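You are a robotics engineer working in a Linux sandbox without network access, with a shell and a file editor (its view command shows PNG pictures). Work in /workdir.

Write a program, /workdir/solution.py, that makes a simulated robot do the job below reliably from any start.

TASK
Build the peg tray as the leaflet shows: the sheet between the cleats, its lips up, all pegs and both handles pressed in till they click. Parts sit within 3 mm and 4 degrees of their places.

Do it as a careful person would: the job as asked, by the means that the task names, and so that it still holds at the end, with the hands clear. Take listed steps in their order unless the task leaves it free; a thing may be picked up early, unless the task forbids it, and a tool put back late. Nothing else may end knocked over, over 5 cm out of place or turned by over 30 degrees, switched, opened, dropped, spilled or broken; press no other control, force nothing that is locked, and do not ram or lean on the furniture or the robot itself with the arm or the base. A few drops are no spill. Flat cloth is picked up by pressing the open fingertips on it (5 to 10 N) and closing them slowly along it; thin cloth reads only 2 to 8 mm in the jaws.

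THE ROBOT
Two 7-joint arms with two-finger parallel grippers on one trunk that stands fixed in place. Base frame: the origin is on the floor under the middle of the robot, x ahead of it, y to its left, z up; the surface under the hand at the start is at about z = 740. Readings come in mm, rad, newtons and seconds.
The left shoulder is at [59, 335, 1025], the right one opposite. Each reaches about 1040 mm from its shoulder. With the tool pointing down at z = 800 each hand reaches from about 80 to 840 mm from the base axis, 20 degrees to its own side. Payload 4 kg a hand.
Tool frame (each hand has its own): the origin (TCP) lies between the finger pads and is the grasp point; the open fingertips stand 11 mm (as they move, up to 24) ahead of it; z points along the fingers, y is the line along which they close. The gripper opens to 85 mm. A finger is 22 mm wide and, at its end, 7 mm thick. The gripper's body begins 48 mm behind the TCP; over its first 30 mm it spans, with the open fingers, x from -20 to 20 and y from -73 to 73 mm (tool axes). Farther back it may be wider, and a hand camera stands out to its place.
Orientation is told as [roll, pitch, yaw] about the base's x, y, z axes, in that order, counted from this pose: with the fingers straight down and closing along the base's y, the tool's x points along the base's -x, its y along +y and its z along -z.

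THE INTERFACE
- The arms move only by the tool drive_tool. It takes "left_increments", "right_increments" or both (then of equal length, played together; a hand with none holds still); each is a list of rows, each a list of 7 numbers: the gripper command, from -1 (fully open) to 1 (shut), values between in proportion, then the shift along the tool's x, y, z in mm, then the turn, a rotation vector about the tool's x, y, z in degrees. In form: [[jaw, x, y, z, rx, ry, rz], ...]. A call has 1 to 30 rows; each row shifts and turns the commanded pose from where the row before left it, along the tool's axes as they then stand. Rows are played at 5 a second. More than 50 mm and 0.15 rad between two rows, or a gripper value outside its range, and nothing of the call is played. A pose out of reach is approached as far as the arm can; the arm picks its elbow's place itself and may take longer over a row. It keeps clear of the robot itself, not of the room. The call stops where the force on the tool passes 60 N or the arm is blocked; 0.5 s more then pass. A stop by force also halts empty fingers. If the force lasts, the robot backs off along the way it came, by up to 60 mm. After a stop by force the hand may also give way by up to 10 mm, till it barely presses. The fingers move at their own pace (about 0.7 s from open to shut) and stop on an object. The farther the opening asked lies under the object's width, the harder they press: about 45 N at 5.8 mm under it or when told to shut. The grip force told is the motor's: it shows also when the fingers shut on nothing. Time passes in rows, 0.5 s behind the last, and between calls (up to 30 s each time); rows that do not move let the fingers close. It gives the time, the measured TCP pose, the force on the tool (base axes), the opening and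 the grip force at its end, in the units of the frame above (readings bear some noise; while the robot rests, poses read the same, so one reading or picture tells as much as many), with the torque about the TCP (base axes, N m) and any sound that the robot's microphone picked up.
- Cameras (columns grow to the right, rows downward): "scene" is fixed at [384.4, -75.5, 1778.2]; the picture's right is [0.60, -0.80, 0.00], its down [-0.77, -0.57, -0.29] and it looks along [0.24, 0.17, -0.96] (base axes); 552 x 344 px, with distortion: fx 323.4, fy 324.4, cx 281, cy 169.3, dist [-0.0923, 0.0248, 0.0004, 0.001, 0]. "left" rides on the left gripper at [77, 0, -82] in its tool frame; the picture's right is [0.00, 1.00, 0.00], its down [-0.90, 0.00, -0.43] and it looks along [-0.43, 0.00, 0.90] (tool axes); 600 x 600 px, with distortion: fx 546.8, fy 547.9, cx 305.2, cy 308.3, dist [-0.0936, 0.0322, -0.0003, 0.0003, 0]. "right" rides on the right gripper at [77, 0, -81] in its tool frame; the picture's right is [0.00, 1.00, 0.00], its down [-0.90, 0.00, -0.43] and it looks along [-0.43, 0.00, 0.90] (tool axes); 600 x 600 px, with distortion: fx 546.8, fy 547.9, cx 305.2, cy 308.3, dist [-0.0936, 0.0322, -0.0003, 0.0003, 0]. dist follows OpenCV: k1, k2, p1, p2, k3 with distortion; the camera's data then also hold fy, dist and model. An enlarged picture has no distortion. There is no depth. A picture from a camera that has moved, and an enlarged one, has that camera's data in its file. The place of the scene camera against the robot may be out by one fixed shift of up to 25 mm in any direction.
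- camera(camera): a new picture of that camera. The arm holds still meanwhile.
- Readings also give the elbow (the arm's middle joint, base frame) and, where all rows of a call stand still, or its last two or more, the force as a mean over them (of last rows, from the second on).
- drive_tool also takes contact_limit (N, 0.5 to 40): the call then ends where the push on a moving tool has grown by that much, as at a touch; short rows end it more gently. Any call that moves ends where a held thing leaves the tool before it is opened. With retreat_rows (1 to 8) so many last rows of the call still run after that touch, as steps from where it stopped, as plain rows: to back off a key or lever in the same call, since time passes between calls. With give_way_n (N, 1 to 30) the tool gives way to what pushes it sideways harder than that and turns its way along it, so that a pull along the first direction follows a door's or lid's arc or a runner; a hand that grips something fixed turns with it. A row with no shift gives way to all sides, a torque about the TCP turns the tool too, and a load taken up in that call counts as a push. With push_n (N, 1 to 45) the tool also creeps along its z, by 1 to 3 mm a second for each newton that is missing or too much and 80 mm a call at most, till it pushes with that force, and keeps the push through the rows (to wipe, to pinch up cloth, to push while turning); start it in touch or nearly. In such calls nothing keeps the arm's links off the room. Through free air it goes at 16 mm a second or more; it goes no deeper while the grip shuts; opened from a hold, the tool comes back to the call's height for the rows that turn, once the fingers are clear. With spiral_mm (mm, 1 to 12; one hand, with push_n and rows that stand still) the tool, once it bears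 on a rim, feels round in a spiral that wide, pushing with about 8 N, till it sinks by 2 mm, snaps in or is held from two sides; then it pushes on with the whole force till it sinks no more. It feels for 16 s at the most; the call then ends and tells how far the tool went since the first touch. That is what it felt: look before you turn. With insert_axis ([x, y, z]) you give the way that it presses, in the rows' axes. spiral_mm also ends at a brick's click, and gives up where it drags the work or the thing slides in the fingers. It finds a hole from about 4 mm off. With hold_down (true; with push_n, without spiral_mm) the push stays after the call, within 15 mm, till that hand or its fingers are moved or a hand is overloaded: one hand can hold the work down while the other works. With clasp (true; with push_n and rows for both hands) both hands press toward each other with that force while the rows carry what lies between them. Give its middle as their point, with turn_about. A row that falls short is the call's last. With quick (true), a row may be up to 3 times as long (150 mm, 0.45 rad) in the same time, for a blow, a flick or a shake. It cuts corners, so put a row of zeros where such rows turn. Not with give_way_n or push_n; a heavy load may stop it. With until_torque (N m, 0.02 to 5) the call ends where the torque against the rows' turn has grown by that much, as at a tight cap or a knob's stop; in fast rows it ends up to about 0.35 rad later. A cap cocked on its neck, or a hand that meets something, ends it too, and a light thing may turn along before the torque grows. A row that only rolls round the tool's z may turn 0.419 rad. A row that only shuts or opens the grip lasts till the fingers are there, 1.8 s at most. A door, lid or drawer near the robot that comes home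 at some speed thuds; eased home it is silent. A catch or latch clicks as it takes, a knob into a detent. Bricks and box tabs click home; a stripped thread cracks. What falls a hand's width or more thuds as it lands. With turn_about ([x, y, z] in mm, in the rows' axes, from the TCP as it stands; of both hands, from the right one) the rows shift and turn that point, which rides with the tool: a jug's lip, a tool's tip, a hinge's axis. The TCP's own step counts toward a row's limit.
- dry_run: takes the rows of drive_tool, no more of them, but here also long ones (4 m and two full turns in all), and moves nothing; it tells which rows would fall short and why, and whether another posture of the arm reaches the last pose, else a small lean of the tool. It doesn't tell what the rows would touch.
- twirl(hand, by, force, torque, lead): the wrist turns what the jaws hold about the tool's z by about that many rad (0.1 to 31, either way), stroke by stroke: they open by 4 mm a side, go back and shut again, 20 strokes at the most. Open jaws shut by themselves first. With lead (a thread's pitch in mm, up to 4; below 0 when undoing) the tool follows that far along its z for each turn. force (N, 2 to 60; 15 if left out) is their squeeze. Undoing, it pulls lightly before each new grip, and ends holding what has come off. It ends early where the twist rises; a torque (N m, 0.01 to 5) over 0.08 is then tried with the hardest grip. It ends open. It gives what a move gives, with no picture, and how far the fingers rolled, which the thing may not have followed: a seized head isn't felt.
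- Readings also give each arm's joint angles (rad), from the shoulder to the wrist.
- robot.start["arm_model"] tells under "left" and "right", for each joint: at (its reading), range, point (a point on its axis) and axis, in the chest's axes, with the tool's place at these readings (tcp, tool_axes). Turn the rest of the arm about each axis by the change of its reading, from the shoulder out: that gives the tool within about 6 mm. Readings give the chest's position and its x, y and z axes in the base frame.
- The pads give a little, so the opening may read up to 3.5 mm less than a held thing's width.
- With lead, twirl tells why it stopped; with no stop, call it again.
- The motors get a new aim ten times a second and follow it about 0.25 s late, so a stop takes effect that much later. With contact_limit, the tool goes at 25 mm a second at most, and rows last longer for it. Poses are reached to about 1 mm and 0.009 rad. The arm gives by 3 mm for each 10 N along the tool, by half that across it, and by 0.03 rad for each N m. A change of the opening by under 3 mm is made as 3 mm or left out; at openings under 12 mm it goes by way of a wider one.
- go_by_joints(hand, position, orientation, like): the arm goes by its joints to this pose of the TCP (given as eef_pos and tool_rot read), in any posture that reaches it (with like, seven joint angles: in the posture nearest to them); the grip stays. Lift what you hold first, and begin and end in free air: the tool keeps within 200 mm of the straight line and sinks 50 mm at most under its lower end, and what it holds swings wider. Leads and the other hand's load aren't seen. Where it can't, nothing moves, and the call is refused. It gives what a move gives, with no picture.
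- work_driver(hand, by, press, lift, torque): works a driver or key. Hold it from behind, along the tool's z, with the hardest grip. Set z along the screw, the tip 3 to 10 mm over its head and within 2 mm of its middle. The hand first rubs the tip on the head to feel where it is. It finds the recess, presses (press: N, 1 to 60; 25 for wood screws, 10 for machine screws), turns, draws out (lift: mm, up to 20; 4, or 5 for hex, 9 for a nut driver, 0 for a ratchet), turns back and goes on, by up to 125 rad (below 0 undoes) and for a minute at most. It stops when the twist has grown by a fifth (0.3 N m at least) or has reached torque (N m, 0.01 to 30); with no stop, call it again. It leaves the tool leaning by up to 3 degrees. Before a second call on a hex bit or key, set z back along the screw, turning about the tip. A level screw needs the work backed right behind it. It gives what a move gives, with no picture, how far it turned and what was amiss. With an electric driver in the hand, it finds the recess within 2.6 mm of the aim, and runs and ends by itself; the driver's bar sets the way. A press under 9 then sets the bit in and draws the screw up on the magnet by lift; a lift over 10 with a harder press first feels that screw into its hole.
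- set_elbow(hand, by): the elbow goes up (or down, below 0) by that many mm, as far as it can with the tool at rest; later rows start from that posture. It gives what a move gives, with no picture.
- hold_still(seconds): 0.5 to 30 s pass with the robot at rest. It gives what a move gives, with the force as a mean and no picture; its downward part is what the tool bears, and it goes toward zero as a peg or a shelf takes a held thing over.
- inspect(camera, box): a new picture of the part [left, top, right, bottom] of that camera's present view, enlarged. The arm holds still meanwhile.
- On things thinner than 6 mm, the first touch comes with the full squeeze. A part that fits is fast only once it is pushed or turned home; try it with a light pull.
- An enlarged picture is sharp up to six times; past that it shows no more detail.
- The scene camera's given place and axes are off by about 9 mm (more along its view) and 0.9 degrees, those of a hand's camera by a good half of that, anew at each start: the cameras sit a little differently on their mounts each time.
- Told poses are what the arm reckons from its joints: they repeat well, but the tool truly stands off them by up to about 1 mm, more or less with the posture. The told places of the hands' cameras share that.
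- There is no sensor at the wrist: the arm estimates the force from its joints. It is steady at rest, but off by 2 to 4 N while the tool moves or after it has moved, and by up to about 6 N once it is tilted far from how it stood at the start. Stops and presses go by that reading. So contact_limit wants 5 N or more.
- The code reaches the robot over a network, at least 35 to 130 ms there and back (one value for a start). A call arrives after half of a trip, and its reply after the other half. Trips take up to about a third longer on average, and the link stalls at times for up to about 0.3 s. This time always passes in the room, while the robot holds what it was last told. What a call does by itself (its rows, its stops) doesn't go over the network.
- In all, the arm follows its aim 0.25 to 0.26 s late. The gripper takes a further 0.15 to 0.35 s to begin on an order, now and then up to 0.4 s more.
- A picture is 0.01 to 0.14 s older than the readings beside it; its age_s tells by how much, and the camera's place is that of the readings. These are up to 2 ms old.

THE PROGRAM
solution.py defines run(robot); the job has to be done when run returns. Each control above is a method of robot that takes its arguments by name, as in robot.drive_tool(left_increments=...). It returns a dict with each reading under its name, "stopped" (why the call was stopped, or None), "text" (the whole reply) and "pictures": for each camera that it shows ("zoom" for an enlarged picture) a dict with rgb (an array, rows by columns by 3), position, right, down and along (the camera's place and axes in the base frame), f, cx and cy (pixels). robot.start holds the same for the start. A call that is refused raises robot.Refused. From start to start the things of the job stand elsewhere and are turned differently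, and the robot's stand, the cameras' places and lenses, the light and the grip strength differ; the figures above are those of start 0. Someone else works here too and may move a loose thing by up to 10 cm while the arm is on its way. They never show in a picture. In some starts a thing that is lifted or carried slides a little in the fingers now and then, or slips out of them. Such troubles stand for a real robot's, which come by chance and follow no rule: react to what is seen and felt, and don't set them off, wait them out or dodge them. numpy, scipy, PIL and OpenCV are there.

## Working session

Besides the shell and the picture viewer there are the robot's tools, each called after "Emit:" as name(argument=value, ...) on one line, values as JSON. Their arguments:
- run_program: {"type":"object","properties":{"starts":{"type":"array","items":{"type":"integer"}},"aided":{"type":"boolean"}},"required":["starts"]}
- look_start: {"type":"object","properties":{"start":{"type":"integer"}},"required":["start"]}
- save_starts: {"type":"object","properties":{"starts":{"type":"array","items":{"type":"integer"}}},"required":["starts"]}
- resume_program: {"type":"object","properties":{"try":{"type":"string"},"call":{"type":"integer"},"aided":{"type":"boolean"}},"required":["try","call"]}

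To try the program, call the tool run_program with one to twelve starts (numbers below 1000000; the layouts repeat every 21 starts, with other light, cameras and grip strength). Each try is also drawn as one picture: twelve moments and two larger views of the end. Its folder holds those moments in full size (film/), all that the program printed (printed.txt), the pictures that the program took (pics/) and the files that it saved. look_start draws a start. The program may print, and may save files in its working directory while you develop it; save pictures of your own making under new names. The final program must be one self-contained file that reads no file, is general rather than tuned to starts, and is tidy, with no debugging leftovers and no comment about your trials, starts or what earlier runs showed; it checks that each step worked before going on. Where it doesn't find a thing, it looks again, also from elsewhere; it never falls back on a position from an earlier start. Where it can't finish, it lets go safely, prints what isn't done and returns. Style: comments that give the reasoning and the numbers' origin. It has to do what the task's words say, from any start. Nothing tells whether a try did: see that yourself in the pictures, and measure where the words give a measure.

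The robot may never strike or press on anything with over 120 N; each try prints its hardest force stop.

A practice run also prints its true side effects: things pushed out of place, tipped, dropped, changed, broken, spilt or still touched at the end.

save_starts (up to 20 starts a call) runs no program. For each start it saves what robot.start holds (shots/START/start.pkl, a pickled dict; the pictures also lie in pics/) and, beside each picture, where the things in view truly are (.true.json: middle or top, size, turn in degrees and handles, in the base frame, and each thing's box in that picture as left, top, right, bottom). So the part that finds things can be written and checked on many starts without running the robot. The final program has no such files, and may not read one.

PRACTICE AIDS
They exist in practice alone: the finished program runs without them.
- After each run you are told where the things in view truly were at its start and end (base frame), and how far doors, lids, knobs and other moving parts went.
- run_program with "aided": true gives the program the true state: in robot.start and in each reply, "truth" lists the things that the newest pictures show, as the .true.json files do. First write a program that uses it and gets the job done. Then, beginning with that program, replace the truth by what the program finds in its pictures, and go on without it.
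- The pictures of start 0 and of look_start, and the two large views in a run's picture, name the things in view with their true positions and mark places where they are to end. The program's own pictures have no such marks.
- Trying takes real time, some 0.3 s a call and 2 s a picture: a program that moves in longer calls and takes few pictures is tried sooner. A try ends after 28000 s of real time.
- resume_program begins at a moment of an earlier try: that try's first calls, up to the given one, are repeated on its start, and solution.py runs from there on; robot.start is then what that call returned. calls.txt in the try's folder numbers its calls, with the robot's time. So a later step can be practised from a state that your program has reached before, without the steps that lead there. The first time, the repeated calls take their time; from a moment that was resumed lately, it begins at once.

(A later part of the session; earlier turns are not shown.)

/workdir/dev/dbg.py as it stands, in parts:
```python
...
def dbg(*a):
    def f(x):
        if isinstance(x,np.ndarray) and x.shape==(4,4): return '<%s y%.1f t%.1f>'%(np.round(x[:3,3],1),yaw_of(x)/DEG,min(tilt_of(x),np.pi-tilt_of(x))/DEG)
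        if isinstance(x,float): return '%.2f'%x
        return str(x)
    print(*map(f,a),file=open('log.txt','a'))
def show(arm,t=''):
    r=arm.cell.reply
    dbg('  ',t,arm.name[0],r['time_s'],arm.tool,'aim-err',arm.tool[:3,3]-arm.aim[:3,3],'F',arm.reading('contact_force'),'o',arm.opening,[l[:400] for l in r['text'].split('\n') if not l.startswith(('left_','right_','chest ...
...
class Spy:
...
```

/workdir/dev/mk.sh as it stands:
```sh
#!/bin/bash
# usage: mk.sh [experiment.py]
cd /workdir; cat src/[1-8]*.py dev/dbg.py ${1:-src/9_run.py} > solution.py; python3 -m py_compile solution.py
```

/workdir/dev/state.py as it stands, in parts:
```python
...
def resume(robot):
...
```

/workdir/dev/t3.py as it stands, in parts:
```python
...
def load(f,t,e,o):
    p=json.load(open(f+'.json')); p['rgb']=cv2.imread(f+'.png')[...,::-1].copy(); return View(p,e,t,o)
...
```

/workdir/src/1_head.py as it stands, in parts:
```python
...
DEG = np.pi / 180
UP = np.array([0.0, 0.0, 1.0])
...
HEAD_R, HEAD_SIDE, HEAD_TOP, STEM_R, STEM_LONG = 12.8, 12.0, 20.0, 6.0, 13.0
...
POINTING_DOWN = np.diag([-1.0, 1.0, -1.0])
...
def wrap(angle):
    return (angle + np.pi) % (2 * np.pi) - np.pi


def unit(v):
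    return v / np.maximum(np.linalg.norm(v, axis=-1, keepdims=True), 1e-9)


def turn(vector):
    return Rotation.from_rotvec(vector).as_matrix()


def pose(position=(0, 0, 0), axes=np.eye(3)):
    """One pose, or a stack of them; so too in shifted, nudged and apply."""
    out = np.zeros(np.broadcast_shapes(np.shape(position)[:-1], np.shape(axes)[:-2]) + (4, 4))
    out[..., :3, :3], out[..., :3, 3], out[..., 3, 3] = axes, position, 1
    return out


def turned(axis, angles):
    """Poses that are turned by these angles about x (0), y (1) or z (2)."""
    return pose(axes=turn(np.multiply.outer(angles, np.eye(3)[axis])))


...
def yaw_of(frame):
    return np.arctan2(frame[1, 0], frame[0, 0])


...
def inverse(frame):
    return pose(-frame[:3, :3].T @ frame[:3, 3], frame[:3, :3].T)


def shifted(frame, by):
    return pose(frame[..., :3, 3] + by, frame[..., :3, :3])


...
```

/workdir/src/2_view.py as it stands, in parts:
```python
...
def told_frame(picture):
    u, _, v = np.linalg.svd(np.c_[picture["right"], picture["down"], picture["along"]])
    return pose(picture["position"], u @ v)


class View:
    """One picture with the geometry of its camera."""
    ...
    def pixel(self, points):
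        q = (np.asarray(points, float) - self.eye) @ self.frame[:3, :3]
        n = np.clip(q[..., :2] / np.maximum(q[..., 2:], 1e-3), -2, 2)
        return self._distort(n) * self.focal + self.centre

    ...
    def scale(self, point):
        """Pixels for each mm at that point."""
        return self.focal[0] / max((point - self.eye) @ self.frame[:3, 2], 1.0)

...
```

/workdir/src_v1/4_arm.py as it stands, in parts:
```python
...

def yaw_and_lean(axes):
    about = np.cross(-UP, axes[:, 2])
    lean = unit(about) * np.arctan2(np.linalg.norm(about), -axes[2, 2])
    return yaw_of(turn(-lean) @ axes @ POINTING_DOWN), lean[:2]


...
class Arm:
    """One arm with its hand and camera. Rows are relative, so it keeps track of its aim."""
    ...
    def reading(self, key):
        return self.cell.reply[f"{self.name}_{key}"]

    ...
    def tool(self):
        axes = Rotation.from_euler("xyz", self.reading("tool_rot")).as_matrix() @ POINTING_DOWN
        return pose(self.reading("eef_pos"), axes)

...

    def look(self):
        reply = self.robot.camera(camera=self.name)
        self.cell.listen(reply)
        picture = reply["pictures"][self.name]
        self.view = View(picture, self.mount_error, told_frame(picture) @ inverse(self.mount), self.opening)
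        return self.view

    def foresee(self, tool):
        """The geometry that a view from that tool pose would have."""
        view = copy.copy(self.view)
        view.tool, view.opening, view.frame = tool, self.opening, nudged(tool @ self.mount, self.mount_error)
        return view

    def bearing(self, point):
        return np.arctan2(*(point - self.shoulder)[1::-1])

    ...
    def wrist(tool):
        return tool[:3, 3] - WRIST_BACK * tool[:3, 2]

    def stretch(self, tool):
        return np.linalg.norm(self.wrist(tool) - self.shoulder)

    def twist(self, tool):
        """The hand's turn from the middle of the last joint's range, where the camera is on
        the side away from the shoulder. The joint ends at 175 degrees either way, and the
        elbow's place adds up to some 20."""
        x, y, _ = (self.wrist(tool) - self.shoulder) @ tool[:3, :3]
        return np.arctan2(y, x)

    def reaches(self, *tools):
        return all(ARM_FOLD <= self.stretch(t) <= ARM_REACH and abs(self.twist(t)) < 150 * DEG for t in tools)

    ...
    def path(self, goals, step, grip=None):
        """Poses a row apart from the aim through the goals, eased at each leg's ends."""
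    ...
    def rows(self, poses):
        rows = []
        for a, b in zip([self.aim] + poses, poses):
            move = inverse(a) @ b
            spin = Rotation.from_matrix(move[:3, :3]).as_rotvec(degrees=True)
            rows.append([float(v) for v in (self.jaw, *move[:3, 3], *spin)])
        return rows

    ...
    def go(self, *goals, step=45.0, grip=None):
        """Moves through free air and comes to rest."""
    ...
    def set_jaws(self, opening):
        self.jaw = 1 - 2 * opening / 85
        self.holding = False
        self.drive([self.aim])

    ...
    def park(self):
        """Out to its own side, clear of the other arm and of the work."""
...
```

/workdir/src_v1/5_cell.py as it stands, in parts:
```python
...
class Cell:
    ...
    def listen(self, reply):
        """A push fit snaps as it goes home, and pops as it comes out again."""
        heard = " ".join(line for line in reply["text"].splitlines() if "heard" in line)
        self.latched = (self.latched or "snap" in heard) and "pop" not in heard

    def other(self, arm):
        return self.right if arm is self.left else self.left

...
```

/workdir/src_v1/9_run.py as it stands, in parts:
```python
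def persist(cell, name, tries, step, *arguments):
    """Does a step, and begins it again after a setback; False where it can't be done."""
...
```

```bash
cd /workdir; cat src/7_parts.py src/9_run.py dev/dbg.py dev/lib.py dev/t3.py dev/t4.py dev/state.py
```

```text
# ---------------------------------------------------------------- pegs and handles

SLIDE_ON_TOP = np.array([9, 9, 1e-3, 1e-6, 1e-6, 0.2])


def plan_peg(cell, peg, seat):
    """Arm, its place on the peg, and peg and seat turned to face that arm. At the least lean
    the camera looks straight down on peg and hole."""
    for lean, arm in itertools.product(CAMERA_LEAN + np.arange(0, 16, 3) * DEG, (cell.left, cell.right)):
        axes = attitude(np.pi, leaning(0, lean))
        hold = pose((2.8 + 11 * np.sin(lean)) * UP - FINGERTIP * axes[:, 2], axes)
        ends = [upright(*f[:3, 3], arm.bearing(f[:3, 3])) for f in (peg, seat)]
        if arm.reaches(*(shifted(f @ hold, 30 * UP) for f in ends)):
            return arm, hold, *ends
    raise Setback("a peg is out of reach")


def plan_handle(cell, handle, seat):
    plans = []
    for arm, half, flip in itertools.product((cell.left, cell.right), (0, np.pi), (0, np.pi)):
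        turned = seat @ upright(0, 0, 0, half)
        for along, across in itertools.product(np.arange(-51, 52, 3) * DEG, np.arange(-45, 46, 3) * DEG):
            axes = turn([across, 0, 0]) @ turn([0, along, 0]) @ turn(flip * UP) @ POINTING_DOWN
            hold = pose(BAR_Z * UP - 10 * axes[:, 2], axes)
            ends = [shifted(f @ hold, 30 * UP) for f in (handle, turned)]
            # With the camera on the low side it would come near the work.
            if axes[2, 0] > -0.45 and arm.reaches(*ends):
                cost = np.hypot(along, 1.3 * across) + 0.05 * sum(abs(arm.twist(t)) for t in ends)
                plans.append((cost, arm, hold, handle, turned))
    if not plans:
        raise Setback("a handle is out of reach")
    return min(plans, key=lambda plan: plan[0])[1:]


def pegs_in(view):
    fits = [PEG.fit([view], upright(*p[:2], PEG_STAND_Z), SLIDE_ON_TOP, 4, True)
            for p in spots(view, PEG_STAND_Z + HEAD_SIDE)]
    return [frame for frame, share in fits if share > 0.55]


def handles_in(view):
    """The two handles in their stand. Bright bars are also found on the leaflet and along
    the sheet's lips, but only the handles stand side by side, 70 mm apart."""
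    for a, b in itertools.combinations(bars(view, HANDLE_STAND_Z + BAR_Z), 2):
        off = inverse(a) @ nearest_turn(b, a)
        if abs(off[0, 3]) < 14 and abs(abs(off[1, 3]) - 70) < 6 and abs(yaw_of(off)) < 7 * DEG:
            return [shifted(f, -BAR_Z * UP) for f in (a, b)]
    return []


def find_parts(cell, finder):
    """The parts in their stand, those nearest to the board first."""
    arm = cell.right
    cell.left.park()
    for point in cell.places(arm, cell.board[:3, 3] + [0, -300, 0]):
        arm.travel(arm.viewpoint(point, 420), opening=85)
        found = [f for f in finder(arm.look()) if not cell.on_board(f)]
        if found:
            dbg("found", *found)
            return sorted(found, key=lambda f: -f[1, 3])
    raise Setback("no more parts are to be seen")


def press(arm, height, limit, rest, place):
    """Lowers the aim in steps of some 4 N till a click, that force, or a slide in the jaws.
    Under load the arm swerves, which would cock a handle and drag the board; so each step
    also leads the tool back over its place and yields to what pushes it sideways."""
    cell = arm.cell
    for _ in range(24):
        force = arm.force - rest
        if cell.latched or force[2] > limit or height() < -2.5:
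            break
        aside = 0.6 * (place - arm.tool[:3, 3]) + 0.2 * force * (force[2] > 3)
        arm.drive([shifted(arm.aim, aside * [1, 1, 0] - 3 * UP)] * 3)
        LOG.append("%.1f/%.0f,%.0f,%.0f%s" % (height(), *arm.force, "*" * cell.latched))


def insert(arm, grip, seat, pin_long, entered):
    """Pushes the held part into its seat; True once its pins are at least that deep."""
    def height():
        return (arm.tool @ grip)[2, 3] - seat[2, 3]

    cell = arm.cell
    above = shifted(seat, (pin_long + 3) * UP) @ inverse(grip)
    arm.go(shifted(above, 12 * UP), step=20, grip=grip)
    arm.settle(above, grip=grip)
    LOG.clear(); arm.look(); held_truth(arm, grip)
    rest, cell.latched = arm.force, False
    press(arm, height, 8, rest, above[:3, 3])
    if height() > pin_long - entered:
        arm.drive([arm.aim] * 2, push_n=12, spiral_mm=4, insert_axis=(-UP @ arm.tool[:3, :3]).tolist())
        show(arm, "SPIRAL")
        above = arm.tool
    inside = height() < pin_long - entered
    if inside:
        press(arm, height, 24, rest, above[:3, 3])
    dbg("pressed", cell.latched, " ".join(LOG), "at", inverse(seat) @ arm.tool @ grip)
    arm.relax()
    return inside


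def tamp(cell, top, bar=None):
    """Presses a part home with the shut fingertips; top is where its highest point is to end.
    The tips' lowest edge lies level, and across a bar, so that the push is straight down."""
    plans = []
    for arm, lean, aside, twist in itertools.product(
            (cell.left, cell.right), np.arange(10, 51, 4) * DEG, np.arange(-45, 46, 15) * DEG, (-1, 1)):
        heading = arm.bearing(top) + aside
        axes = attitude(heading + twist * np.pi / 2, leaning(heading, lean))
        tool = pose(top - axes @ [0, -7 * np.sign(axes[2, 1]), FINGERTIP], axes)
        if arm.reaches(shifted(tool, 30 * UP)) and (bar is None or abs(axes[:, 0] @ bar) < np.cos(30 * DEG)):
            plans.append((lean + 0.1 * abs(aside), arm, tool))
    if not plans:
        raise Setback("the part is out of reach")
    _, arm, tool = min(plans, key=lambda plan: plan[0])

    def height():
        return arm.tool[2, 3] - tool[2, 3]

    cell.other(arm).park()
    arm.travel(shifted(tool, 40 * UP), opening=0)
    arm.settle(shifted(tool, 14 * UP))
    LOG.clear()
    rest, cell.latched = arm.force, False
    press(arm, height, 38, rest, tool[:3, 3])
    # A part that was home already can't click again, but it bears the whole push down there.
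    home = cell.latched or (abs(height()) < 1.8 and (arm.force - rest)[2] > 38)
    dbg("TAMPED", arm.name, tool, home, cell.latched, " ".join(LOG))
    cell.latched = home
    arm.relax()
    arm.go(shifted(arm.aim, 30 * UP), step=15)
    if not cell.latched:
        raise Setback("it didn't click")


def held_peg(view, grip):
    """The peg's pose in the tool. The jaws centre it between them; the picture tells the rest."""
    held, share = PEG.fit([view], view.tool @ grip, np.array([3, 1e-3, 1e-3, 1e-6, 1e-6, 1e-6]), 3, True)
    dbg("held", inverse(view.tool @ grip) @ held, share)
    return inverse(view.tool) @ held if share > 0.4 else grip


def place_peg(cell, hole):
    cell.pegs = cell.pegs or find_parts(cell, pegs_in)
    view = cell.find_board(cell.left)
    seat = cell.board @ upright(*PEG_HOLES[hole][:2], SHEET_THICK)
    px = rim(view, seat, np.zeros(3), SHEET_HOLE_R, 3)
    askew = np.zeros(3) if px is None else view.at_height(px, seat[2, 3]) - seat[:3, 3]
    arm, hold, peg, seat = plan_peg(cell, cell.pegs.pop(0), seat)
    dbg("PEG", hole, arm.name, "board", cell.board, "askew", askew)
    cell.other(arm).park()
    arm.travel(nudged(peg @ hold, [0, 0, -70, 0, 0, 0]), z=TABLE_Z + 110, opening=35)
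    peg, share = PEG.fit([arm.look()], peg, SLIDE_ON_TOP * [1, 1, 1, 1, 1, 0], 5, True)
    if share < 0.55:
        raise Setback("the peg isn't where it was")
    arm.go(shifted(peg @ hold, 25 * UP), step=20)
    arm.settle(peg @ hold)
    arm.grasp(2 * HEAD_R)
    grip = inverse(arm.tool) @ peg
    grip[1, 3] = 0
    arm.go(shifted(arm.aim, 20 * UP), step=6)
    grip = held_peg(arm.look(), grip)
    held_truth(arm, grip)
    arm.travel(nudged(seat @ inverse(grip), [0, 0, -70, 0, 0, 0]), z=TABLE_Z + 110, step=30)
    view = arm.look()
    held_peg(view, grip)
    px = rim(view, seat, np.zeros(3), SHEET_HOLE_R, 6)
    if px is None:
        raise Setback("the hole isn't where it was")
    moved = view.at_height(px, seat[2, 3]) - 0.7 * askew - seat[:3, 3]
    dbg("hole", moved, arm.opening)
    if not insert(arm, grip, shifted(seat, moved), STEM_LONG, 3.5):
        raise Setback("the peg didn't find its hole")
    cell.filled.add(hole)
    arm.release(5)
    arm.go(shifted(arm.aim, 40 * UP), step=20)


def fit_peg(cell, hole):
    cell.latched = False
    if hole not in cell.filled:
        place_peg(cell, hole)
    if not cell.latched:
        cell.find_board(cell.left)
        tamp(cell, apply(cell.board, PEG_HOLES[hole] + (SHEET_THICK + HEAD_TOP) * UP))


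def past_the_handle(arm, frame, grip):
    """The nearest tool pose over frame from which the camera sees both holes there,
    past the fingers and the held handle. Its pins pass 10 mm over the other handle."""
    holes = apply(frame, PIN_HOLES.holes)
    rings = (holes[:, None] + 11 * circle(12)).reshape(-1, 3)
    wire = np.concatenate([np.linspace((-LEG_X, 0, BAR_Z), (LEG_X, 0, BAR_Z), 40)]
                          + [np.linspace((x, 0, -PIN_LONG), (x, 0, BAR_Z), 20) for x in (-LEG_X, LEG_X)])
    for offset in sorted(grid(range(-90, 91, 10), range(-60, 61, 10), 70), key=np.linalg.norm):
        held = frame @ pose(offset)
        view = arm.foresee(held @ inverse(grip))
        if arm.stretch(view.tool) < ARM_REACH + 8 and view.shows(rings).all():
            apart = np.linalg.norm(view.pixel(apply(held, wire))[:, None] - view.pixel(holes), axis=-1)
            if apart.min() > 22 * view.scale(frame[:3, 3]):
                return view.tool
    raise Setback("the handle's holes can't be brought into sight")


def handle_seat(cell, end):
    return cell.board @ upright(end * HANDLE_HOLES[-1, 0], 0, 0, np.pi / 2)


def place_handle(cell, end):
    cell.handles = cell.handles or find_parts(cell, handles_in)
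    cell.find_board(cell.left)
    arm, hold, handle, seat = plan_handle(cell, cell.handles[0], handle_seat(cell, end))
    dbg("HANDLE", end, arm.name, hold, handle, seat)
    cell.other(arm).park()
    arm.travel(arm.viewpoint(handle[:3, 3], 260), opening=85)
    handle, share = HANDLE.fit([arm.look()], handle, SLIDE_ON_TOP, 7, True)
    arm.travel(shifted(handle @ hold, 40 * UP), opening=26)
    arm.settle(handle @ hold)
    arm.grasp(2 * BAR_R)
    cell.handles.pop(0)
    gripped = arm.tool
    grip = inverse(gripped) @ handle
    arm.go(shifted(arm.aim, 18 * UP), step=5)
    arm.go(shifted(arm.aim, 52 * UP), step=15)
    arm.go(past_the_handle(arm, handle, grip), step=20)
    socket = PIN_HOLES.measure(arm.look(), handle, 4, FLAT + [0, 0, 0.5, 0, 0, 0])[0]
    dbg("handle", handle, share, "socket", socket, arm.opening)
    if socket is not None:
        grip = inverse(gripped) @ socket
    held_truth(arm, grip)
    arm.go(past_the_handle(arm, seat, grip), step=25, grip=grip)
    found = PIN_HOLES.measure(arm.look(), seat, 5, FLAT + [0, 0, 0.5, 0, 0, 0])[0]
    dbg("seat", seat, "found", found, arm.opening)
    if found is None:
        raise Setback("the handle's holes aren't where they were")
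    if not insert(arm, grip, found, PIN_LONG, 7):
        raise Setback("the handle didn't find its holes")
    cell.filled.add(("handle", end))
    arm.release()
    arm.go(shifted(arm.aim, 40 * UP), step=20)


def fit_handle(cell, end):
    cell.latched = False
    if ("handle", end) not in cell.filled:
        place_handle(cell, end)
    if not cell.latched:
        cell.find_board(cell.left)
        seat = handle_seat(cell, end)
        tamp(cell, apply(seat, (BAR_Z + BAR_R) * UP), seat[:3, 0])


def persist(cell, name, tries, step, *arguments):
    """Does a step, and begins it again after a setback; False where it can't be done."""
    for _ in range(tries):
        try:
            step(cell, *arguments)
            return True
        except (Setback, cell.robot.Refused) as why:
            print(f"{name}: {why}")
            dbg("SETBACK", name, why, cell.robot.n); cell.robot.camera(camera="scene"); cell.left.look(); cell.right.look()
            cell.let_go()
    return False


def run(robot):
    robot = Spy(robot)
    cell = Cell(robot)
    ok = persist(cell, "right camera", 3, Cell.calibrate, cell.right) and persist(cell, "left camera", 3, Cell.calibrate, cell.left)
    import pickle; c=cell; pickle.dump((c.board,c.left.mount,c.right.mount,c.left.mount_error,c.right.mount_error),open('state.pkl','wb'))
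    cell.sheet_place = cell.board[:3, 3] + [20, 350, 0]
    ok = ok and persist(cell, "sheet", 5, lay_sheet)
    for hole in range(6):
        ok = ok and persist(cell, "peg", 2, fit_peg, hole)
    far = 1 if (cell.board[:3, 3] - SHOULDER["right"]) @ cell.board[:3, 0] > 0 else -1
    for end in (far, -far):
        ok = ok and persist(cell, "handle", 2, fit_handle, end)
    cell.left.park()
    cell.right.park()
    dbg("DONE", ok, cell.reply["time_s"])
np.set_printoptions(precision=2,suppress=True,linewidth=200)
def dbg(*a):
    def f(x):
        if isinstance(x,np.ndarray) and x.shape==(4,4): return '<%s y%.1f t%.1f>'%(np.round(x[:3,3],1),yaw_of(x)/DEG,min(tilt_of(x),np.pi-tilt_of(x))/DEG)
        if isinstance(x,float): return '%.2f'%x
        return str(x)
    print(*map(f,a),file=open('log.txt','a'))
def show(arm,t=''):
    r=arm.cell.reply
    dbg('  ',t,arm.name[0],r['time_s'],arm.tool,'aim-err',arm.tool[:3,3]-arm.aim[:3,3],'F',arm.reading('contact_force'),'o',arm.opening,[l[:400] for l in r['text'].split('\n') if not l.startswith(('left_','right_','chest','time_s')) and 'joints allow' not in l] or '')
def truth(cell,name):
    print('   truth',[(t['centre'],t['yaw'],t['tilt'],t['foot_top_z']) for t in cell.reply.get('truth',[]) if name in t['name']])


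def held_truth(arm,grip):
    p=arm.tool@grip; T=arm.cell.robot.last_truth
    T=[t for t in T if ('peg' in t['name'] or 'handle' in t['name']) and np.linalg.norm(np.array(t['centre'])-p[:3,3])<45]
    for t in T[:]:
        c=apply(p,[0,0,3.5 if 'peg' in t['name'] else 19]); d=(np.array(t['centre'])-c)
        if np.linalg.norm(d)<25: dbg('   true-believed',d@p[:3,:3],'tilt',t['tilt'],'yaw',t['yaw'],yaw_of(p)/DEG, 'SLID' if t['tilt']>2 or np.linalg.norm(d)>2.2 else '')

class Spy:
    def __init__(s,r): s.__dict__.update(r=r,n=0,last_truth=[],known={})
    def __setattr__(s,k,v): setattr(s.r,k,v)
    def __getattr__(s,k):
        f=getattr(s.r,k)
        if not callable(f) or isinstance(f,type): return f
        def g(**a):
            r=f(**a); s.__dict__['n']+=1
            for l in r['text'].split('\n'):
                if ('heard' in l and l!='heard: snap') or l.startswith('stopped') and 'contact_limit' not in a: dbg('      NOTE [%d %s %s]'%(s.n,k,r.get('time_s')),l[:300])
            if k=='camera':
                s.__dict__['last_truth']=r.get('truth',[])
                for t in s.last_truth:
                    if 'peg' in t['name'] or 'handle' in t['name']: continue
                    o=s.known.get(t['name']); c=np.array(t['centre']); s.known[t['name']]=c
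                    if o is not None and np.linalg.norm(c-o)>6 and ('sheet' not in t['name'] or c[2]<752): dbg('      MOVED [%d]'%s.n,t['name'],o,c,t['yaw'])
            return r
        return g
LOG=[]
import pickle,json,time,sys,glob,os
for _f in sorted(glob.glob('/workdir/src/[1-8]*.py')): exec(compile(open(_f).read(),_f,'exec'))
np.set_printoptions(precision=2,suppress=True,linewidth=200)
def tool(s,h): return pose(s[h+'_eef_pos'],Rotation.from_euler('xyz',s[h+'_tool_rot']).as_matrix()@POINTING_DOWN)
def ld(n,h=None,corr=np.zeros(6)):
    p,s,_=pickle.load(open(f'/workdir/runs/{n}.pkl','rb')); return View(p,corr,tool(s,h) if h else None,s[h+'_opening'] if h else 85)
def draw(v,items,im=None):
    im=v.rgb.astype(np.uint8).copy() if im is None else im
    for S,f,sunk in items:
        p,n=S.outline(v,f,sunk)
        for q in v.pixel(apply(f,p)): cv2.circle(im,(int(round(q[0]*16)),int(round(q[1]*16))),14,(255,0,0),-1,cv2.LINE_AA,4)
    return im
def save(ims,cols=3,name='/tmp/a.png'):
    ims=list(ims)
    while len(ims)%cols: ims.append(0*ims[0])
    cv2.imwrite(name,np.vstack([np.hstack(ims[k:k+cols]) for k in range(0,len(ims),cols)])[...,::-1])
def fmt(f): return '%s yaw %.1f tilt %.1f'%(f[:3,3],yaw_of(f)/DEG,tilt_of(f)/DEG)
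def run_dir(n): return sorted(glob.glob('/workdir/runs/%03d_*'%n if isinstance(n,int) else '/workdir/runs/%03d_start%d'%n))[0]
def pics(n,h=''): return sorted(f[:-4] for f in glob.glob(run_dir(n)+'/pics/*%s*.png'%h))
def lp(f,corr=np.zeros(6),opening=85):
    p=json.load(open(f+'.json')); p['rgb']=cv2.imread(f+'.png')[...,::-1].copy()
    h=f.split('_')[-1]; t=None
    if h in('left','right'):
        m=pose([77,0,-81.5],np.array([[0,1,0],[-.9026,0,-.4305],[-.4305,0,.9026]]).T); t=told_frame(p)@inverse(m)
    return View(p,corr,t,opening)
def sheetpics(fs,cols=4,size=400):
    ims=[]
    for f in fs:
        im=cv2.resize(cv2.imread(f+'.png')[...,::-1],(size,size),interpolation=cv2.INTER_AREA).copy(); cv2.putText(im,os.path.basename(f),(5,20),0,.6,(255,0,255),2); ims.append(im)
    save(ims,cols)
exec(open('dev/lib.py').read())
import re
def views(run,start):
    d=run_dir((run,start)); st=pickle.load(open(d+'/state.pkl','rb')); out=[]
    for f in pics((run,start)):
        h=f.split('_')[-1]
        if h not in('left','right'): continue
        k=int(h=='right'); p=json.load(open(f+'.json')); t=told_frame(p)@inverse(st[1+k])
        out.append((f,h,t,st[3+k]))
    return out
def load(f,t,e,o):
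    p=json.load(open(f+'.json')); p['rgb']=cv2.imread(f+'.png')[...,::-1].copy(); return View(p,e,t,o)
if __name__=='__main__':
  for s in (4,6,11,12,13,15,16,17):
    V=views(21,s); res=[]
    for i,(f,h,t,e) in enumerate(V):
        if abs(t[2,3]-(758+28.7+20))<2.2 and t[1,3]<20 and 20<180-tilt_of(t)/DEG<45:   # just lifted
            yaw,lean=yaw_and_lean(t[:3,:3]); L=np.linalg.norm(lean)
            axes = attitude(np.pi, leaning(0, L)); hold = pose((2.8 + 11 * np.sin(L)) * UP - FINGERTIP * axes[:, 2], axes)
            grip=inverse(hold); row=[]
            for f2,h2,t2,e2 in V[i:i+3]:
                v=load(f2,t2,e2,25.5); g=v.tool@grip
                a,sh=PEG.fit([v],g,np.array([5,1,5,1e-6,1e-6,1e-6]),3,True); d=(inverse(g)@a)[:3,3]
                row.append('%5.1f %5.1f %5.1f (%.2f)'%(*d,sh))
            print(s,os.path.basename(f),' | '.join(row))
exec(open('dev/lib.py').read())
def attitudes(kind, yaw):
    if kind is PEG:
        return np.concatenate([chained(turned(2,np.linspace(0,2*np.pi,n,endpoint=False)),turned(1,t*DEG)) for t,n in ((0,1),(30,5),(58,9),(90,10),(127,8),(158,4),(180,1))])
    return chained(turned(2,yaw),turned(0,np.arange(0,360,24)*DEG))
ims=[]; which=sys.argv[1]
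for s in map(int,sys.argv[2].split(',')):
    D=pickle.load(open(f'runs/024_start{s}/data.pkl','rb'))[3:]
    for k in range(0,len(D),3):
        t=D[k]['point']; kind=PEG if 'peg' in t['name'] else HANDLE
        if which not in t['name']: continue
        V=[View(d['pic'],d['err'],d['tool']) for d in D[k:k+3]]
        t0=time.time()
        if kind is PEG:
            cands=[upright(*(np.array(t['centre'][:2])+[2,-2]),762)]
        else:
            cands=[b for b in bars(V[0],762) if np.linalg.norm(b[:2,3]-t['centre'][:2])<45][:2]
        res=[]
        for c in cands:
            fr=pose(c[:3,3])@attitudes(kind,yaw_of(c))@pose(-kind.middle)
            sp=[4,4,10,.2,.2,.2] if kind is PEG else [7,3,12,.15,.2,.04]
            res.append(kind.search(V,fr,c[:3,:3],sp,LOOSE))
        if not res: print(s,'no cand',t['centre']); continue
        f,sh=max(res,key=lambda r:r[1])
        c=apply(f,[0,0,3.5 if kind is PEG else 19]); 
        print(s,t['centre'],t['tilt'],'| err',c-t['centre'],'tilt %.0f share %.2f  %.1fs'%(tilt_of(f)/DEG,sh,time.time()-t0),len(cands),'BAD' if np.linalg.norm(c-t['centre'])>2.5 or abs(tilt_of(f)/DEG-t['tilt'])>5 else '')
        p=V[0].pixel(c).astype(int); r=60 if kind is PEG else 150; p=np.clip(p,r,600-r)
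        ims.append(cv2.resize(draw(V[0],[(kind,f,False)])[p[1]-r:p[1]+r,p[0]-r:p[0]+r],(240,240) if kind is PEG else (360,360)))
save(ims,6 if which=='peg' else 4,'/tmp/%s.png'%which)
import sys,pickle,numpy as np
# prints a resume() helper with the state of a run baked in
st=pickle.load(open(sys.argv[1]+'/state.pkl','rb'))
print("STATE=",[np.asarray(s).tolist() for s in st])
print('''
def resume(robot):
    board,lm,rm,le,re=[np.array(s) for s in STATE[:5]]
    r=robot.hold_still(seconds=0.5)
    r['pictures']={n:robot.camera(camera=n)['pictures'][n] for n in ('left','right')}
    robot.start=r
    c=Cell(robot); c.board=board
    c.left.mount_error,c.right.mount_error=le,re
    c.left.aim_checks=c.right.aim_checks=1
    return c
''')
```

```bash
cd /workdir; ls runs | tail -40 | tr '\n' ' '; echo; grep -h MOVED runs/021*/log.txt runs/022*/log.txt | head -20; sed -n 1,140p runs/021_start4/calls.txt | cut -c1-110 | awk 'NR>40 && NR<125'; cat dev/e6.py
```

```text
021_start11 021_start12 021_start13 021_start15 021_start16 021_start17 021_start4 021_start6 022_start21 022_start22 022_start23 022_start24 022_start25 022_start26 022_start27 022_start28 022_start29 022_start30 022_start31 022_start32 023_start0 023_start1 023_start10 023_start12 023_start2 023_start3 023_start4 023_start5 023_start6 023_start7 023_start8 023_start9 024_start0 024_start1 024_start10 024_start4 024_start5 024_start6 024_start7 024_start8 
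      MOVED [41] facing sheet [771. 458. 749.] [745. 474. 749.] 21.00
      MOVED [343] tray board [651. 193. 750.] [646. 212. 750.] -82.00
      MOVED [46] facing sheet [732. 572. 749.] [688. 553. 749.] -170.00
      MOVED [46] facing sheet [727. 528. 749.] [661. 564. 749.] 173.00
41 92.1 s drive_tool
42 94.4 s drive_tool
43 101.2 s drive_tool
44 102.2 s drive_tool
45 106.2 s drive_tool
46 106.3 s camera
47 111.1 s drive_tool
48 112.7 s drive_tool
49 112.8 s camera
50 114.3 s drive_tool
51 114.4 s camera
52 115.8 s drive_tool
53 116.0 s camera
54 117.4 s drive_tool
55 117.5 s camera
56 120.1 s drive_tool
57 121.3 s drive_tool
58 123.3 s drive_tool
59 127.3 s drive_tool
60 131.3 s drive_tool
61 132.9 s drive_tool
62 133.1 s camera
63 138.5 s drive_tool
64 141.7 s drive_tool
65 141.8 s camera
66 147.1 s drive_tool
67 150.3 s drive_tool
68 150.4 s camera
69 154.9 s drive_tool
70 156.4 s drive_tool
71 156.5 s camera
72 158.2 s drive_tool
73 159.9 s drive_tool
74 160.9 s drive_tool
75 161.9 s drive_tool
76 162.9 s drive_tool
77 164.2 s drive_tool
78 166.0 s drive_tool
79 166.1 s camera
80 169.1 s drive_tool
81 169.2 s camera
82 170.9 s drive_tool
83 172.4 s drive_tool
84 173.4 s drive_tool
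85 174.4 s drive_tool
86 175.4 s drive_tool
87 175.6 s camera
88 176.8 s drive_tool
89 178.4 s drive_tool
90 179.7 s drive_tool
91 180.9 s drive_tool
92 182.1 s drive_tool
93 183.3 s drive_tool
94 184.6 s drive_tool
95 185.8 s drive_tool
96 187.0 s drive_tool
97 188.4 s drive_tool
98 189.7 s drive_tool
99 191.3 s drive_tool
100 193.9 s drive_tool
101 195.3 s drive_tool
102 195.5 s camera
103 199.9 s drive_tool
104 201.5 s drive_tool
105 201.6 s camera
106 203.4 s drive_tool
107 205.0 s drive_tool
108 206.2 s drive_tool
109 208.1 s drive_tool
110 208.2 s camera
111 211.1 s drive_tool
112 211.3 s camera
113 213.0 s drive_tool
114 214.4 s drive_tool
115 215.5 s drive_tool
116 216.5 s drive_tool
117 217.5 s drive_tool
118 217.6 s camera
119 218.9 s drive_tool
120 220.1 s drive_tool
121 221.3 s drive_tool
122 222.6 s drive_tool
123 223.8 s drive_tool
124 225.0 s drive_tool

def run(robot):
    import pickle
    robot = Spy(robot); cell = Cell(robot); L, R = cell.left, cell.right
    cell.calibrate(R); cell.calibrate(L)
    c=cell; pickle.dump((c.board,c.left.mount,c.right.mount,c.left.mount_error,c.right.mount_error),open('state.pkl','wb'))
    L.park(); R.park()
    def T(name): return [t for t in robot.camera(camera='scene')['truth'] if name in t['name']]
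    all_ = T(''); board = cell.board
    sh = [t for t in all_ if 'sheet' in t['name']][0]
    rng = np.random.default_rng(int(abs(board[0, 3] * 1000)))
    pegs = sorted([np.array(t['centre']) for t in all_ if 'peg' in t['name']], key=lambda p: -p[1])
    hs = sorted([np.array(t['centre']) for t in all_ if 'handle' in t['name']], key=lambda p: -p[1])
    def drop(arm, goal):
        arm.go(goal, step=30); arm.set_jaws(50); arm.go(shifted(arm.aim, 60 * UP))
    for k, h in enumerate(hs):
      try:
        arm, hold, handle, seat = plan_handle(cell, upright(*h[:2], HANDLE_STAND_Z), handle_seat(cell, 1 - 2 * k))
        cell.other(arm).park()
        arm.travel(shifted(handle @ hold, 40 * UP), opening=26); arm.go(handle @ hold, step=15); arm.grasp(9.4)
        arm.go(shifted(arm.aim, 70 * UP), step=15)
        at = arm.leg(arm.aim, shifted(seat @ hold, 70 * UP), arm.twist(arm.aim), inverse(hold))(rng.uniform(0.03, 0.25 + 0.7 * (1 - k)))
        drop(arm, at)
      except Setback as e: dbg(e); cell.let_go()
    for k, p in enumerate(pegs):
      try:
        to = [np.array(sh['centre'][:2]) + rng.uniform(-40, 40, 2), board[:2, 3] + rng.uniform(-60, 60, 2), np.array([665, pegs[0][1] + rng.uniform(-30, 80)])][k // 2]
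        arm, hold, peg, seat = plan_peg(cell, upright(*p[:2], PEG_STAND_Z), upright(*to, PEG_STAND_Z))
        cell.other(arm).park()
        arm.travel(shifted(peg @ hold, 30 * UP), opening=35); arm.go(peg @ hold, step=15); arm.grasp(25.6)
        arm.go(shifted(arm.aim, 63 * UP), step=15)
        drop(arm, shifted(seat @ hold, 63 * UP))
      except Setback as e: dbg(e); cell.let_go()
    L.park(); R.park(); robot.hold_still(seconds=20)
    parts = [t for t in T('') if ('peg' in t['name'] or 'handle' in t['name']) and t['centre'][2] > 700]
    data = []
    def shot(arm, tag, point):
        r = robot.camera(camera=arm.name); p = r['pictures'][arm.name]
        data.append(dict(tag=tag, point=point, pic=p, err=arm.mount_error, tool=told_frame(p) @ inverse(arm.mount), truth=r['truth']))
    for arm, point in ((R, [670, -60, 740]), (L, [*board[:2, 3], 740]), (L, [*sh['centre'][:2], 740])):
        cell.other(arm).park(); arm.travel(arm.viewpoint(np.array(point, float), 420), opening=85); shot(arm, 'far', point)
    for t in sorted(parts, key=lambda t: -t['centre'][1]):
        point = np.array(t['centre']) + rng.uniform(-5, 5, 3); arm = L if point[1] > 0 else R
        cell.other(arm).park()
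        for tw in (0, 80, -80):
            try: arm.travel(arm.viewpoint(point, 270, 25 * DEG, tw * DEG), opening=85)
            except Setback as e: dbg(e)
            shot(arm, t['name'], t)
        dbg(t['name'], t['centre'], t['tilt'], t['yaw'], t['foot_top_z'])
    pickle.dump(data, open('data.pkl', 'wb'))
```

```bash
cd /workdir; python3 - <<'E'
import pickle,numpy as np
s=pickle.load(open('shots/0/start.pkl','rb'))
m=s['arm_model']['left']
for j in m['joints'] if 'joints' in m else m.items(): print(j)
print([k for k in s])
E
grep -l inspect runs/*/calls.txt | head -3; grep -rl dry_run runs/*/calls.txt | head; ls runs/001*/pics | head -30
```

```text
('at', [-0.17139, 0.58172, -0.85713, 1.4015, 0.43878, 1.35595, 2.44608])
('range', [[-3.05433, 3.05433], [-2.19911, 2.19911], [-3.05433, 3.05433], [0.03491, 2.53073], [-3.05433, 3.05433], [-2.04204, 2.04204], [-3.05433, 3.05433]])
('point', [[60.0, 330.0, -128.4], [59.1, 335.3, 0.0], [171.9, 361.3, 175.8], [282.5, 376.2, 354.2], [435.5, 240.8, 312.3], [514.8, 174.3, 289.7], [514.6, 174.1, 122.2]])
('axis', [[0.0, 0.0, -1.0], [-0.1705, 0.9854, 0.0], [0.5414, 0.0937, 0.8355], [0.5108, 0.7527, -0.4154], [0.7495, -0.6266, -0.2137], [0.6414, 0.7672, -0.0004], [-0.0006, 0.0, -1.0]])
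('slides', [False, False, False, False, False, False, False])
('tcp', [514.5, 174.1, -19.8])
('tool_axes', [[-1.0, 0.0008, 0.0006], [0.0008, 1.0, 0.0], [-0.0006, 0.0, -1.0]])
['stopped', 'text', 'time_s', 'left_eef_pos', 'left_tool_rot', 'left_contact_force', 'left_moment', 'left_opening', 'left_grasp_force', 'left_joint angles', 'left_elbow', 'right_eef_pos', 'right_tool_rot', 'right_contact_force', 'right_moment', 'right_opening', 'right_grasp_force', 'right_joint angles', 'right_elbow', 'chest position', 'chest axes', 'pictures', 'arm_model']
runs/002_start0/calls.txt
runs/003_start0/calls.txt
runs/004_start0/calls.txtls: cannot access 'runs/001*/pics': No such file or directory
```

```bash
cd /workdir; grep -rn "dry_run" dev/*.py | head -5; sed -n 1,30p runs/002_start0/printed.txt | cut -c1-400; grep -n -i -A3 "dry\|fall short\|would" runs/00[234]_start0/printed.txt | cut -c1-400 | head -20; ls runs/002_start0/pics | head -20; cat runs/002_start0/pics/*zoom*.json | head -c 1200
```

```text
['stopped', 'text', 'time_s', 'left_eef_pos', 'left_tool_rot', 'left_contact_force', 'left_moment', 'left_opening', 'left_grasp_force', 'left_joint angles', 'left_elbow', 'right_eef_pos', 'right_tool_rot', 'right_contact_force', 'right_moment', 'right_opening', 'right_grasp_force', 'right_joint angles', 'right_elbow', 'chest position', 'chest axes', 'truth', 'pictures', 'arm_model']
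move [ 640.  200. 1050.] | left 1.8 [639.9, 199.3, 1049.9] [0.0, -0.611, -0.002] F [1.6, -1.1, -0.2] M [0.14, 0.2, 0.09] o 85.1 0.1 None ["left joints allow a turn about the tool's z of: [1.047, -6.283]"]
time_s: 1.8
left_eef_pos: [639.9, 199.3, 1049.9]
left_tool_rot: [0.0, -0.611, -0.002]
left_contact_force: [1.6, -1.1, -0.2]
left_moment: [0.14, 0.2, 0.09]
left_opening: 85.1
left_grasp_force: 0.1
left_joint angles: [-0.204, 0.417, -0.738, 1.625, 0.784, 0.75, 2.265]
left_elbow: [221.0, 370.9, 1411.0]
right_eef_pos: [492.8, -230.2, 1051.6]
right_tool_rot: [0.0, -0.001, -0.001]
right_contact_force: [-0.6, 0.1, -0.3]
right_moment: [-0.05, -0.06, 0.0]
right_opening: 85.1
right_grasp_force: 0.1
right_joint angles: [-0.454, 0.567, -1.168, 1.417, 0.52, 1.491, 2.447]
right_elbow: [255.2, -434.8, 1383.0]
left joints allow a turn about the tool's z of: [1.047, -6.283]
chest position: [-0.0, 0.0, 1024.8]
chest axes: [[1.0, 0.0, 0.0], [0.0, 1.0, 0.0], [0.0, 0.0, 1.0]] [] ['stopped', 'text', 'time_s', 'left_eef_pos', 'left_tool_rot', 'left_contact_force', 'left_moment', 'left_opening', 'left_grasp_force', 'left_joint angles', 'left_elbow', 'right_eef_pos', 'right_tool_rot', 'right_contact_force', 'right_moment', 'right_opening', 'right_grasp_force', 'right_joint angles', 'right_elbow', "left joints 
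taken ['stopped', 'text', 'taken', 'truth', 'pictures']
move [ 560.  534. 1000.] | left 5.0 [559.5, 535.5, 1000.1] [-0.002, -0.002, 0.001] F [2.4, -1.7, -0.1] M [0.17, 0.46, 0.08] o 85.1 0.0 None ["left joints allow a turn about the tool's z of: [0.0, -6.283]"]
move [ 700.  534. 1000.] | left 6.6 [612.2, 534.3, 999.7] [0.002, 0.16, 0.0] F [0.1, -1.5, 0.2] M [0.23, -0.03, -0.03] o 85.1 0.0 None ['left hand out of reach, approached as far as the arm can: row 2 (row 2: joint 6, 7 at its end (1 is at the shoulder); short by 18.0 mm and 0.052 rad)', "left joints allow a turn about the tool's z of: [0.0, -6.283]"]
move [ 560. -100.  900.] | right 9.3 [561.1, -100.2, 900.6] [0.0, -0.001, -0.001] F [-1.3, 0.6, 0.3] M [-0.15, -0.12, -0.01] o 85.1 0.1 None ["right joints allow a turn about the tool's z of: [6.283, -1.047]"]
move [ 700. -100.  900.] | right 10.8 [699.1, -99.7, 898.9] [0.002, 0.004, 0.0] F [-1.2, 0.5, 0.0] M [-0.1, -0.29, 0.09] o 85.1 0.1 None ["right joints allow a turn about the tool's z of: [5.934, -0.524]"]
move [ 740. -200.  880.] | right 13.5 [713.5, -135.1, 893.0] [0.002, 0.002, 0.543] F [0.1, 0.7, 0.5] M [-0.07, 0.05, -0.02] o 85.1 0.0 None ['right hand out of reach, approached as far as the arm can: row 5 (row 5: joint 7 at its end (1 is at the shoulder); short by 7.0 mm and 0.105 rad)', "right joints allow a turn about the tool's z of: [6.109, 0.0]"]
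move [ 690.  187. 1000.] | right 14.8 [710.4, -114.3, 900.6] [0.002, 0.022, 0.51] F [0.0, -0.8, 0.3] M [0.18, -0.16, -0.07] o 85.1 0.0 None ['right hand out of reach, approached as far as the arm can: row 1 (row 1: joint 7 at its end (1 is at the shoulder); short by 16.0 mm and 0.035 rad)', "right joints allow a turn about the tool's z of: [6.109, 0.0]"]
000_left.json
000_left.png
000_right.json
000_right.png
000_scene.json
000_scene.png
002_left.json
002_left.png
003_left.json
003_left.png
004_zoom.json
004_zoom.png
005_zoom.json
005_zoom.png
006_zoom.json
006_zoom.png
007_zoom.json
007_zoom.png
009_left.json
009_left.png
{"position": [531.0, 200.0, 1071.9], "right": [0.0001, 1.0, -0.0031], "down": [0.4922, 0.0027, 0.8705], "along": [0.8705, -0.0016, -0.4922], "f": 1038.1, "cx": 609.8, "cy": 614.9, "age_s": 0.048}{"position": [531.0, 200.0, 1071.9], "right": [0.0001, 1.0, -0.0032], "down": [0.4921, 0.0027, 0.8706], "along": [0.8706, -0.0016, -0.4921], "f": 1042.4, "cx": 10.1, "cy": 615.6, "age_s": 0.035}{"position": [531.0, 200.0, 1071.9], "right": [-0.0, 1.0, -0.0032], "down": [0.492, 0.0028, 0.8706], "along": [0.8706, -0.0016, -0.492], "f": 1051.7, "cx": 609.9, "cy": 215.9, "age_s": 0.045}{"position": [531.0, 199.9, 1071.9], "right": [-0.0, 1.0, -0.0032], "down": [0.492, 0.0028, 0.8706], "along": [0.8706, -0.0016, -0.492], "f": 1055.7, "cx": 10.1, "cy": 215.8, "age_s": 0.032}
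```

```bash
cd /workdir; python3 - <<'E'
import re
s=open('src/4_arm.py').read()
s=s.replace('''def yaw_and_lean(axes):
    about = np.cross(-UP, axes[:, 2])
    lean = unit(about) * np.arctan2(np.linalg.norm(about), -axes[2, 2])
    return yaw_of(turn(-lean) @ axes @ POINTING_DOWN), lean[:2]
''','''def yaw_and_lean(axes):
    about = np.cross(-UP, axes[..., 2])
    lean = unit(about) * np.arccos(np.clip(-axes[..., 2, 2:], -1, 1))
    return yaw_of(turn(-lean) @ axes @ POINTING_DOWN), lean[..., :2]
''')
s=s.replace('''    def look(self):
        reply = self.robot.camera(camera=self.name)
        self.cell.listen(reply)
        picture = reply["pictures"][self.name]
        self.view = View(picture, self.mount_error, told_frame(picture) @ inverse(self.mount), self.opening)
        return self.view
''','''    def look(self, point=None, width=None):
        """The camera's whole view, or the enlarged part that is so many mm wide about a point."""
        if point is None:
            reply = self.robot.camera(camera=self.name)
        else:
            half = min(width / 2 * self.lens.scale(self.foresee(self.tool).to_own(point), True), 280)
            middle = np.clip(self.foresee(self.tool).pixel(point), half, 599 - half)
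            reply = self.robot.inspect(camera=self.name, box=[int(v) for v in (*middle - half, *middle + half)])
        self.cell.listen(reply)
        picture = reply["pictures"][self.name if point is None else "zoom"]
        return View(picture, self.mount_error, [(told_frame(picture) @ inverse(self.mount), self.opening)])
''')
open('/tmp/4.py','w').write(s)
E
cat > dev/e7.py <<'E'

def vantage(arm, point, heading, elevation, distance, roll):
    sight = np.array([np.cos(heading)*np.cos(elevation), np.sin(heading)*np.cos(elevation), -np.sin(elevation)])
    right = np.array([np.sin(heading), -np.cos(heading), 0])
    cam = pose(point - distance*sight, np.c_[right, np.cross(sight, right), sight]) @ turned(2, roll)
    return cam @ inverse(arm.mount)

def swing_twist(arm, tool):
    return wrap(yaw_and_lean(tool[:3, :3])[0] - arm.bearing(arm.wrist(tool)) + np.pi)
Arm.twist = swing_twist

def shoot(cell, eye, holder, point, width, data, tag, extra):
    robot = cell.robot
    b = eye.bearing(point)
    for dh, el in ((-45, 33), (-20, 33), (0, 25), (20, 33), (45, 33), (45, 22), (70, 33)):
        best = None
        for dist in (300, 360, 420, 480, 540):
            for roll in range(-120, 121, 30):
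                t = vantage(eye, point, b + eye.side * -dh * DEG, el * DEG, dist, roll * DEG)
                w = eye.wrist(t)
                if not eye.reaches(t) or min(t[2, 3], w[2] - 40) < 850 or w[0] < 220: continue
                c = abs(eye.twist(t)) + abs(eye.stretch(t) - 560) / 150 + dist / 400
                if best is None or c < best[0]: best = (c, t, dist, roll)
        if best is None: dbg(tag, dh, el, 'none'); continue
        t = best[1]
        poses = eye.path([t], 45)
        r = robot.dry_run(**{eye.name + '_increments': eye.rows(poses[::-1][::max(1, (len(poses) + 29) // 30)][::-1])})
        dbg(tag, dh, el, best[2:], t, 'stretch', eye.stretch(t), 'twist', eye.twist(t) / DEG, {k: v for k, v in r.items() if k not in ('truth',)})
        if 'short' in r['text'] and 'No row' not in r['text'] and 'no row' not in r['text']: continue
        try: eye.go(t)
        except Setback as e: dbg(e); continue
        show(eye); dbg('   joints', eye.reading('joint angles'))
        v = eye.foresee(eye.tool); half = width / 2 * v.scale(point); c = np.clip(v.pixel(point), half, 599 - half)
        r = robot.inspect(camera=eye.name, box=[int(x) for x in (*(c - half), *(c + half))])
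        data.append(dict(tag=tag, dh=dh, el=el, pic=r['pictures']['zoom'], err=eye.mount_error, holder=holder.tool, opening=holder.opening, truth=r['truth'], **extra))

def run(robot):
    import pickle
    robot = Spy(robot); cell = resume(robot); L, R = cell.left, cell.right
    data = []
    global insert
    real = insert
    def spy_insert(arm, grip, seat, pin_long, entered):
        if len(cell.filled) in (2, 3):
            arm.go(shifted(seat, (pin_long + 14) * UP) @ inverse(grip), step=20, grip=grip)
            eye = cell.other(arm); eye.look(); eye.set_jaws(0)
            peg = pin_long == STEM_LONG
            shoot(cell, eye, arm, seat[:3, 3] + (20 if peg else 35) * UP, 100 if peg else 170, data, 'peg' if peg else 'handle', dict(grip=grip, seat=seat, board=cell.board))
            eye.park(); eye.set_jaws(85)
            pickle.dump(data, open('data.pkl', 'wb'))
        return real(arm, grip, seat, pin_long, entered)
    insert = spy_insert
    for hole in (0, 3, 2): persist(cell, "peg", 2, fit_peg, hole)
    persist(cell, "handle", 2, fit_handle, 1)
E
(python3 dev/state.py runs/021_start4; cat dev/e7.py) > /tmp/e.py; dev/mk.sh /tmp/e.py
```

```text
(no output)
```

Emit:
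resume_program(try="021_start4", call=62, aided=true)

```text
start 4: the program crashed; ended at 135 s after 3 calls; force stops 0; side effects: none; picture: runs/025_start4/film.png
truly, at the start (base frame, mm): tray board middle [669.0, 129.0, 750.0], turned -99.0 degrees; facing sheet middle [792.0, 478.0, 749.0], turned -1.0 degrees; locating peg middle [555.0, -102.0, 761.0], turned -90.0 degrees; locating peg middle [555.0, -150.0, 761.0], turned -90.0 degrees; locating peg middle [555.0, -198.0, 761.0], turned -90.0 degrees; locating peg middle [605.0, -102.0, 761.0], turned -90.0 degrees; locating peg middle [605.0, -150.0, 761.0], turned -90.0 degrees; locating peg middle [605.0, -198.0, 761.0], turned -90.0 degrees; carrying handle middle [740.0, -115.0, 775.0], turned -90.0 degrees; carrying handle middle [740.0, -185.0, 775.0], turned -90.0 degrees
truly, at the end (base frame, mm): tray board middle [669.0, 129.0, 750.0], turned -99.0 degrees; facing sheet middle [670.0, 129.0, 765.0], turned 80.0 degrees; locating peg middle [555.0, -102.0, 761.0], turned -90.0 degrees; locating peg middle [555.0, -150.0, 761.0], turned -90.0 degrees; locating peg middle [555.0, -198.0, 761.0], turned -90.0 degrees; locating peg middle [605.0, -102.0, 761.0], turned -90.0 degrees; locating peg middle [605.0, -150.0, 761.0], turned -90.0 degrees; locating peg middle [605.0, -198.0, 761.0], turned -90.0 degrees; carrying handle middle [740.0, -115.0, 775.0], turned -90.0 degrees; carrying handle middle [740.0, -185.0, 775.0], turned -90.0 degrees; leaflet middle [963.0, 21.0, 873.0], turned -76.0 degrees
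Traceback (most recent call last):
  File "solution.py", line 1385, in run
    for hole in (0, 3, 2): persist(cell, "peg", 2, fit_peg, hole)
                           ^^^^^^^
NameError: name 'persist' is not defined
```

```bash
cd /workdir; (python3 dev/state.py runs/021_start4; sed -n '/^def persist/,/return False/p' src/9_run.py; cat dev/e7.py) > /tmp/e.py; dev/mk.sh /tmp/e.py
```

```text
(no output)
```

Emit:
resume_program(try="021_start4", call=62, aided=true)

```text
start 4: the program ran to its end; ended at 397 s after 191 calls; force stops 0; side effects: none; picture: runs/026_start4/film.png
truly, at the start (base frame, mm): tray board middle [669.0, 129.0, 750.0], turned -99.0 degrees; facing sheet middle [792.0, 478.0, 749.0], turned -1.0 degrees; locating peg middle [555.0, -102.0, 761.0], turned -90.0 degrees; locating peg middle [555.0, -150.0, 761.0], turned -90.0 degrees; locating peg middle [555.0, -198.0, 761.0], turned -90.0 degrees; locating peg middle [605.0, -102.0, 761.0], turned -90.0 degrees; locating peg middle [605.0, -150.0, 761.0], turned -90.0 degrees; locating peg middle [605.0, -198.0, 761.0], turned -90.0 degrees; carrying handle middle [740.0, -115.0, 775.0], turned -90.0 degrees; carrying handle middle [740.0, -185.0, 775.0], turned -90.0 degrees
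truly, at the end (base frame, mm): tray board middle [670.0, 127.0, 750.0], turned -100.0 degrees; facing sheet middle [670.0, 127.0, 765.0], turned 80.0 degrees; locating peg middle [621.0, 135.0, 761.0], turned -68.0 degrees; locating peg middle [555.0, -150.0, 761.0], turned -90.0 degrees; locating peg middle [555.0, -198.0, 761.0], turned -90.0 degrees; locating peg middle [701.0, 20.0, 761.0], turned -77.0 degrees; locating peg middle [605.0, -198.0, 761.0], turned -90.0 degrees; carrying handle middle [696.0, 282.0, 775.0], turned -100.0 degrees; carrying handle middle [740.0, -185.0, 775.0], turned -90.0 degrees; leaflet middle [963.0, 21.0, 873.0], turned -76.0 degrees
```

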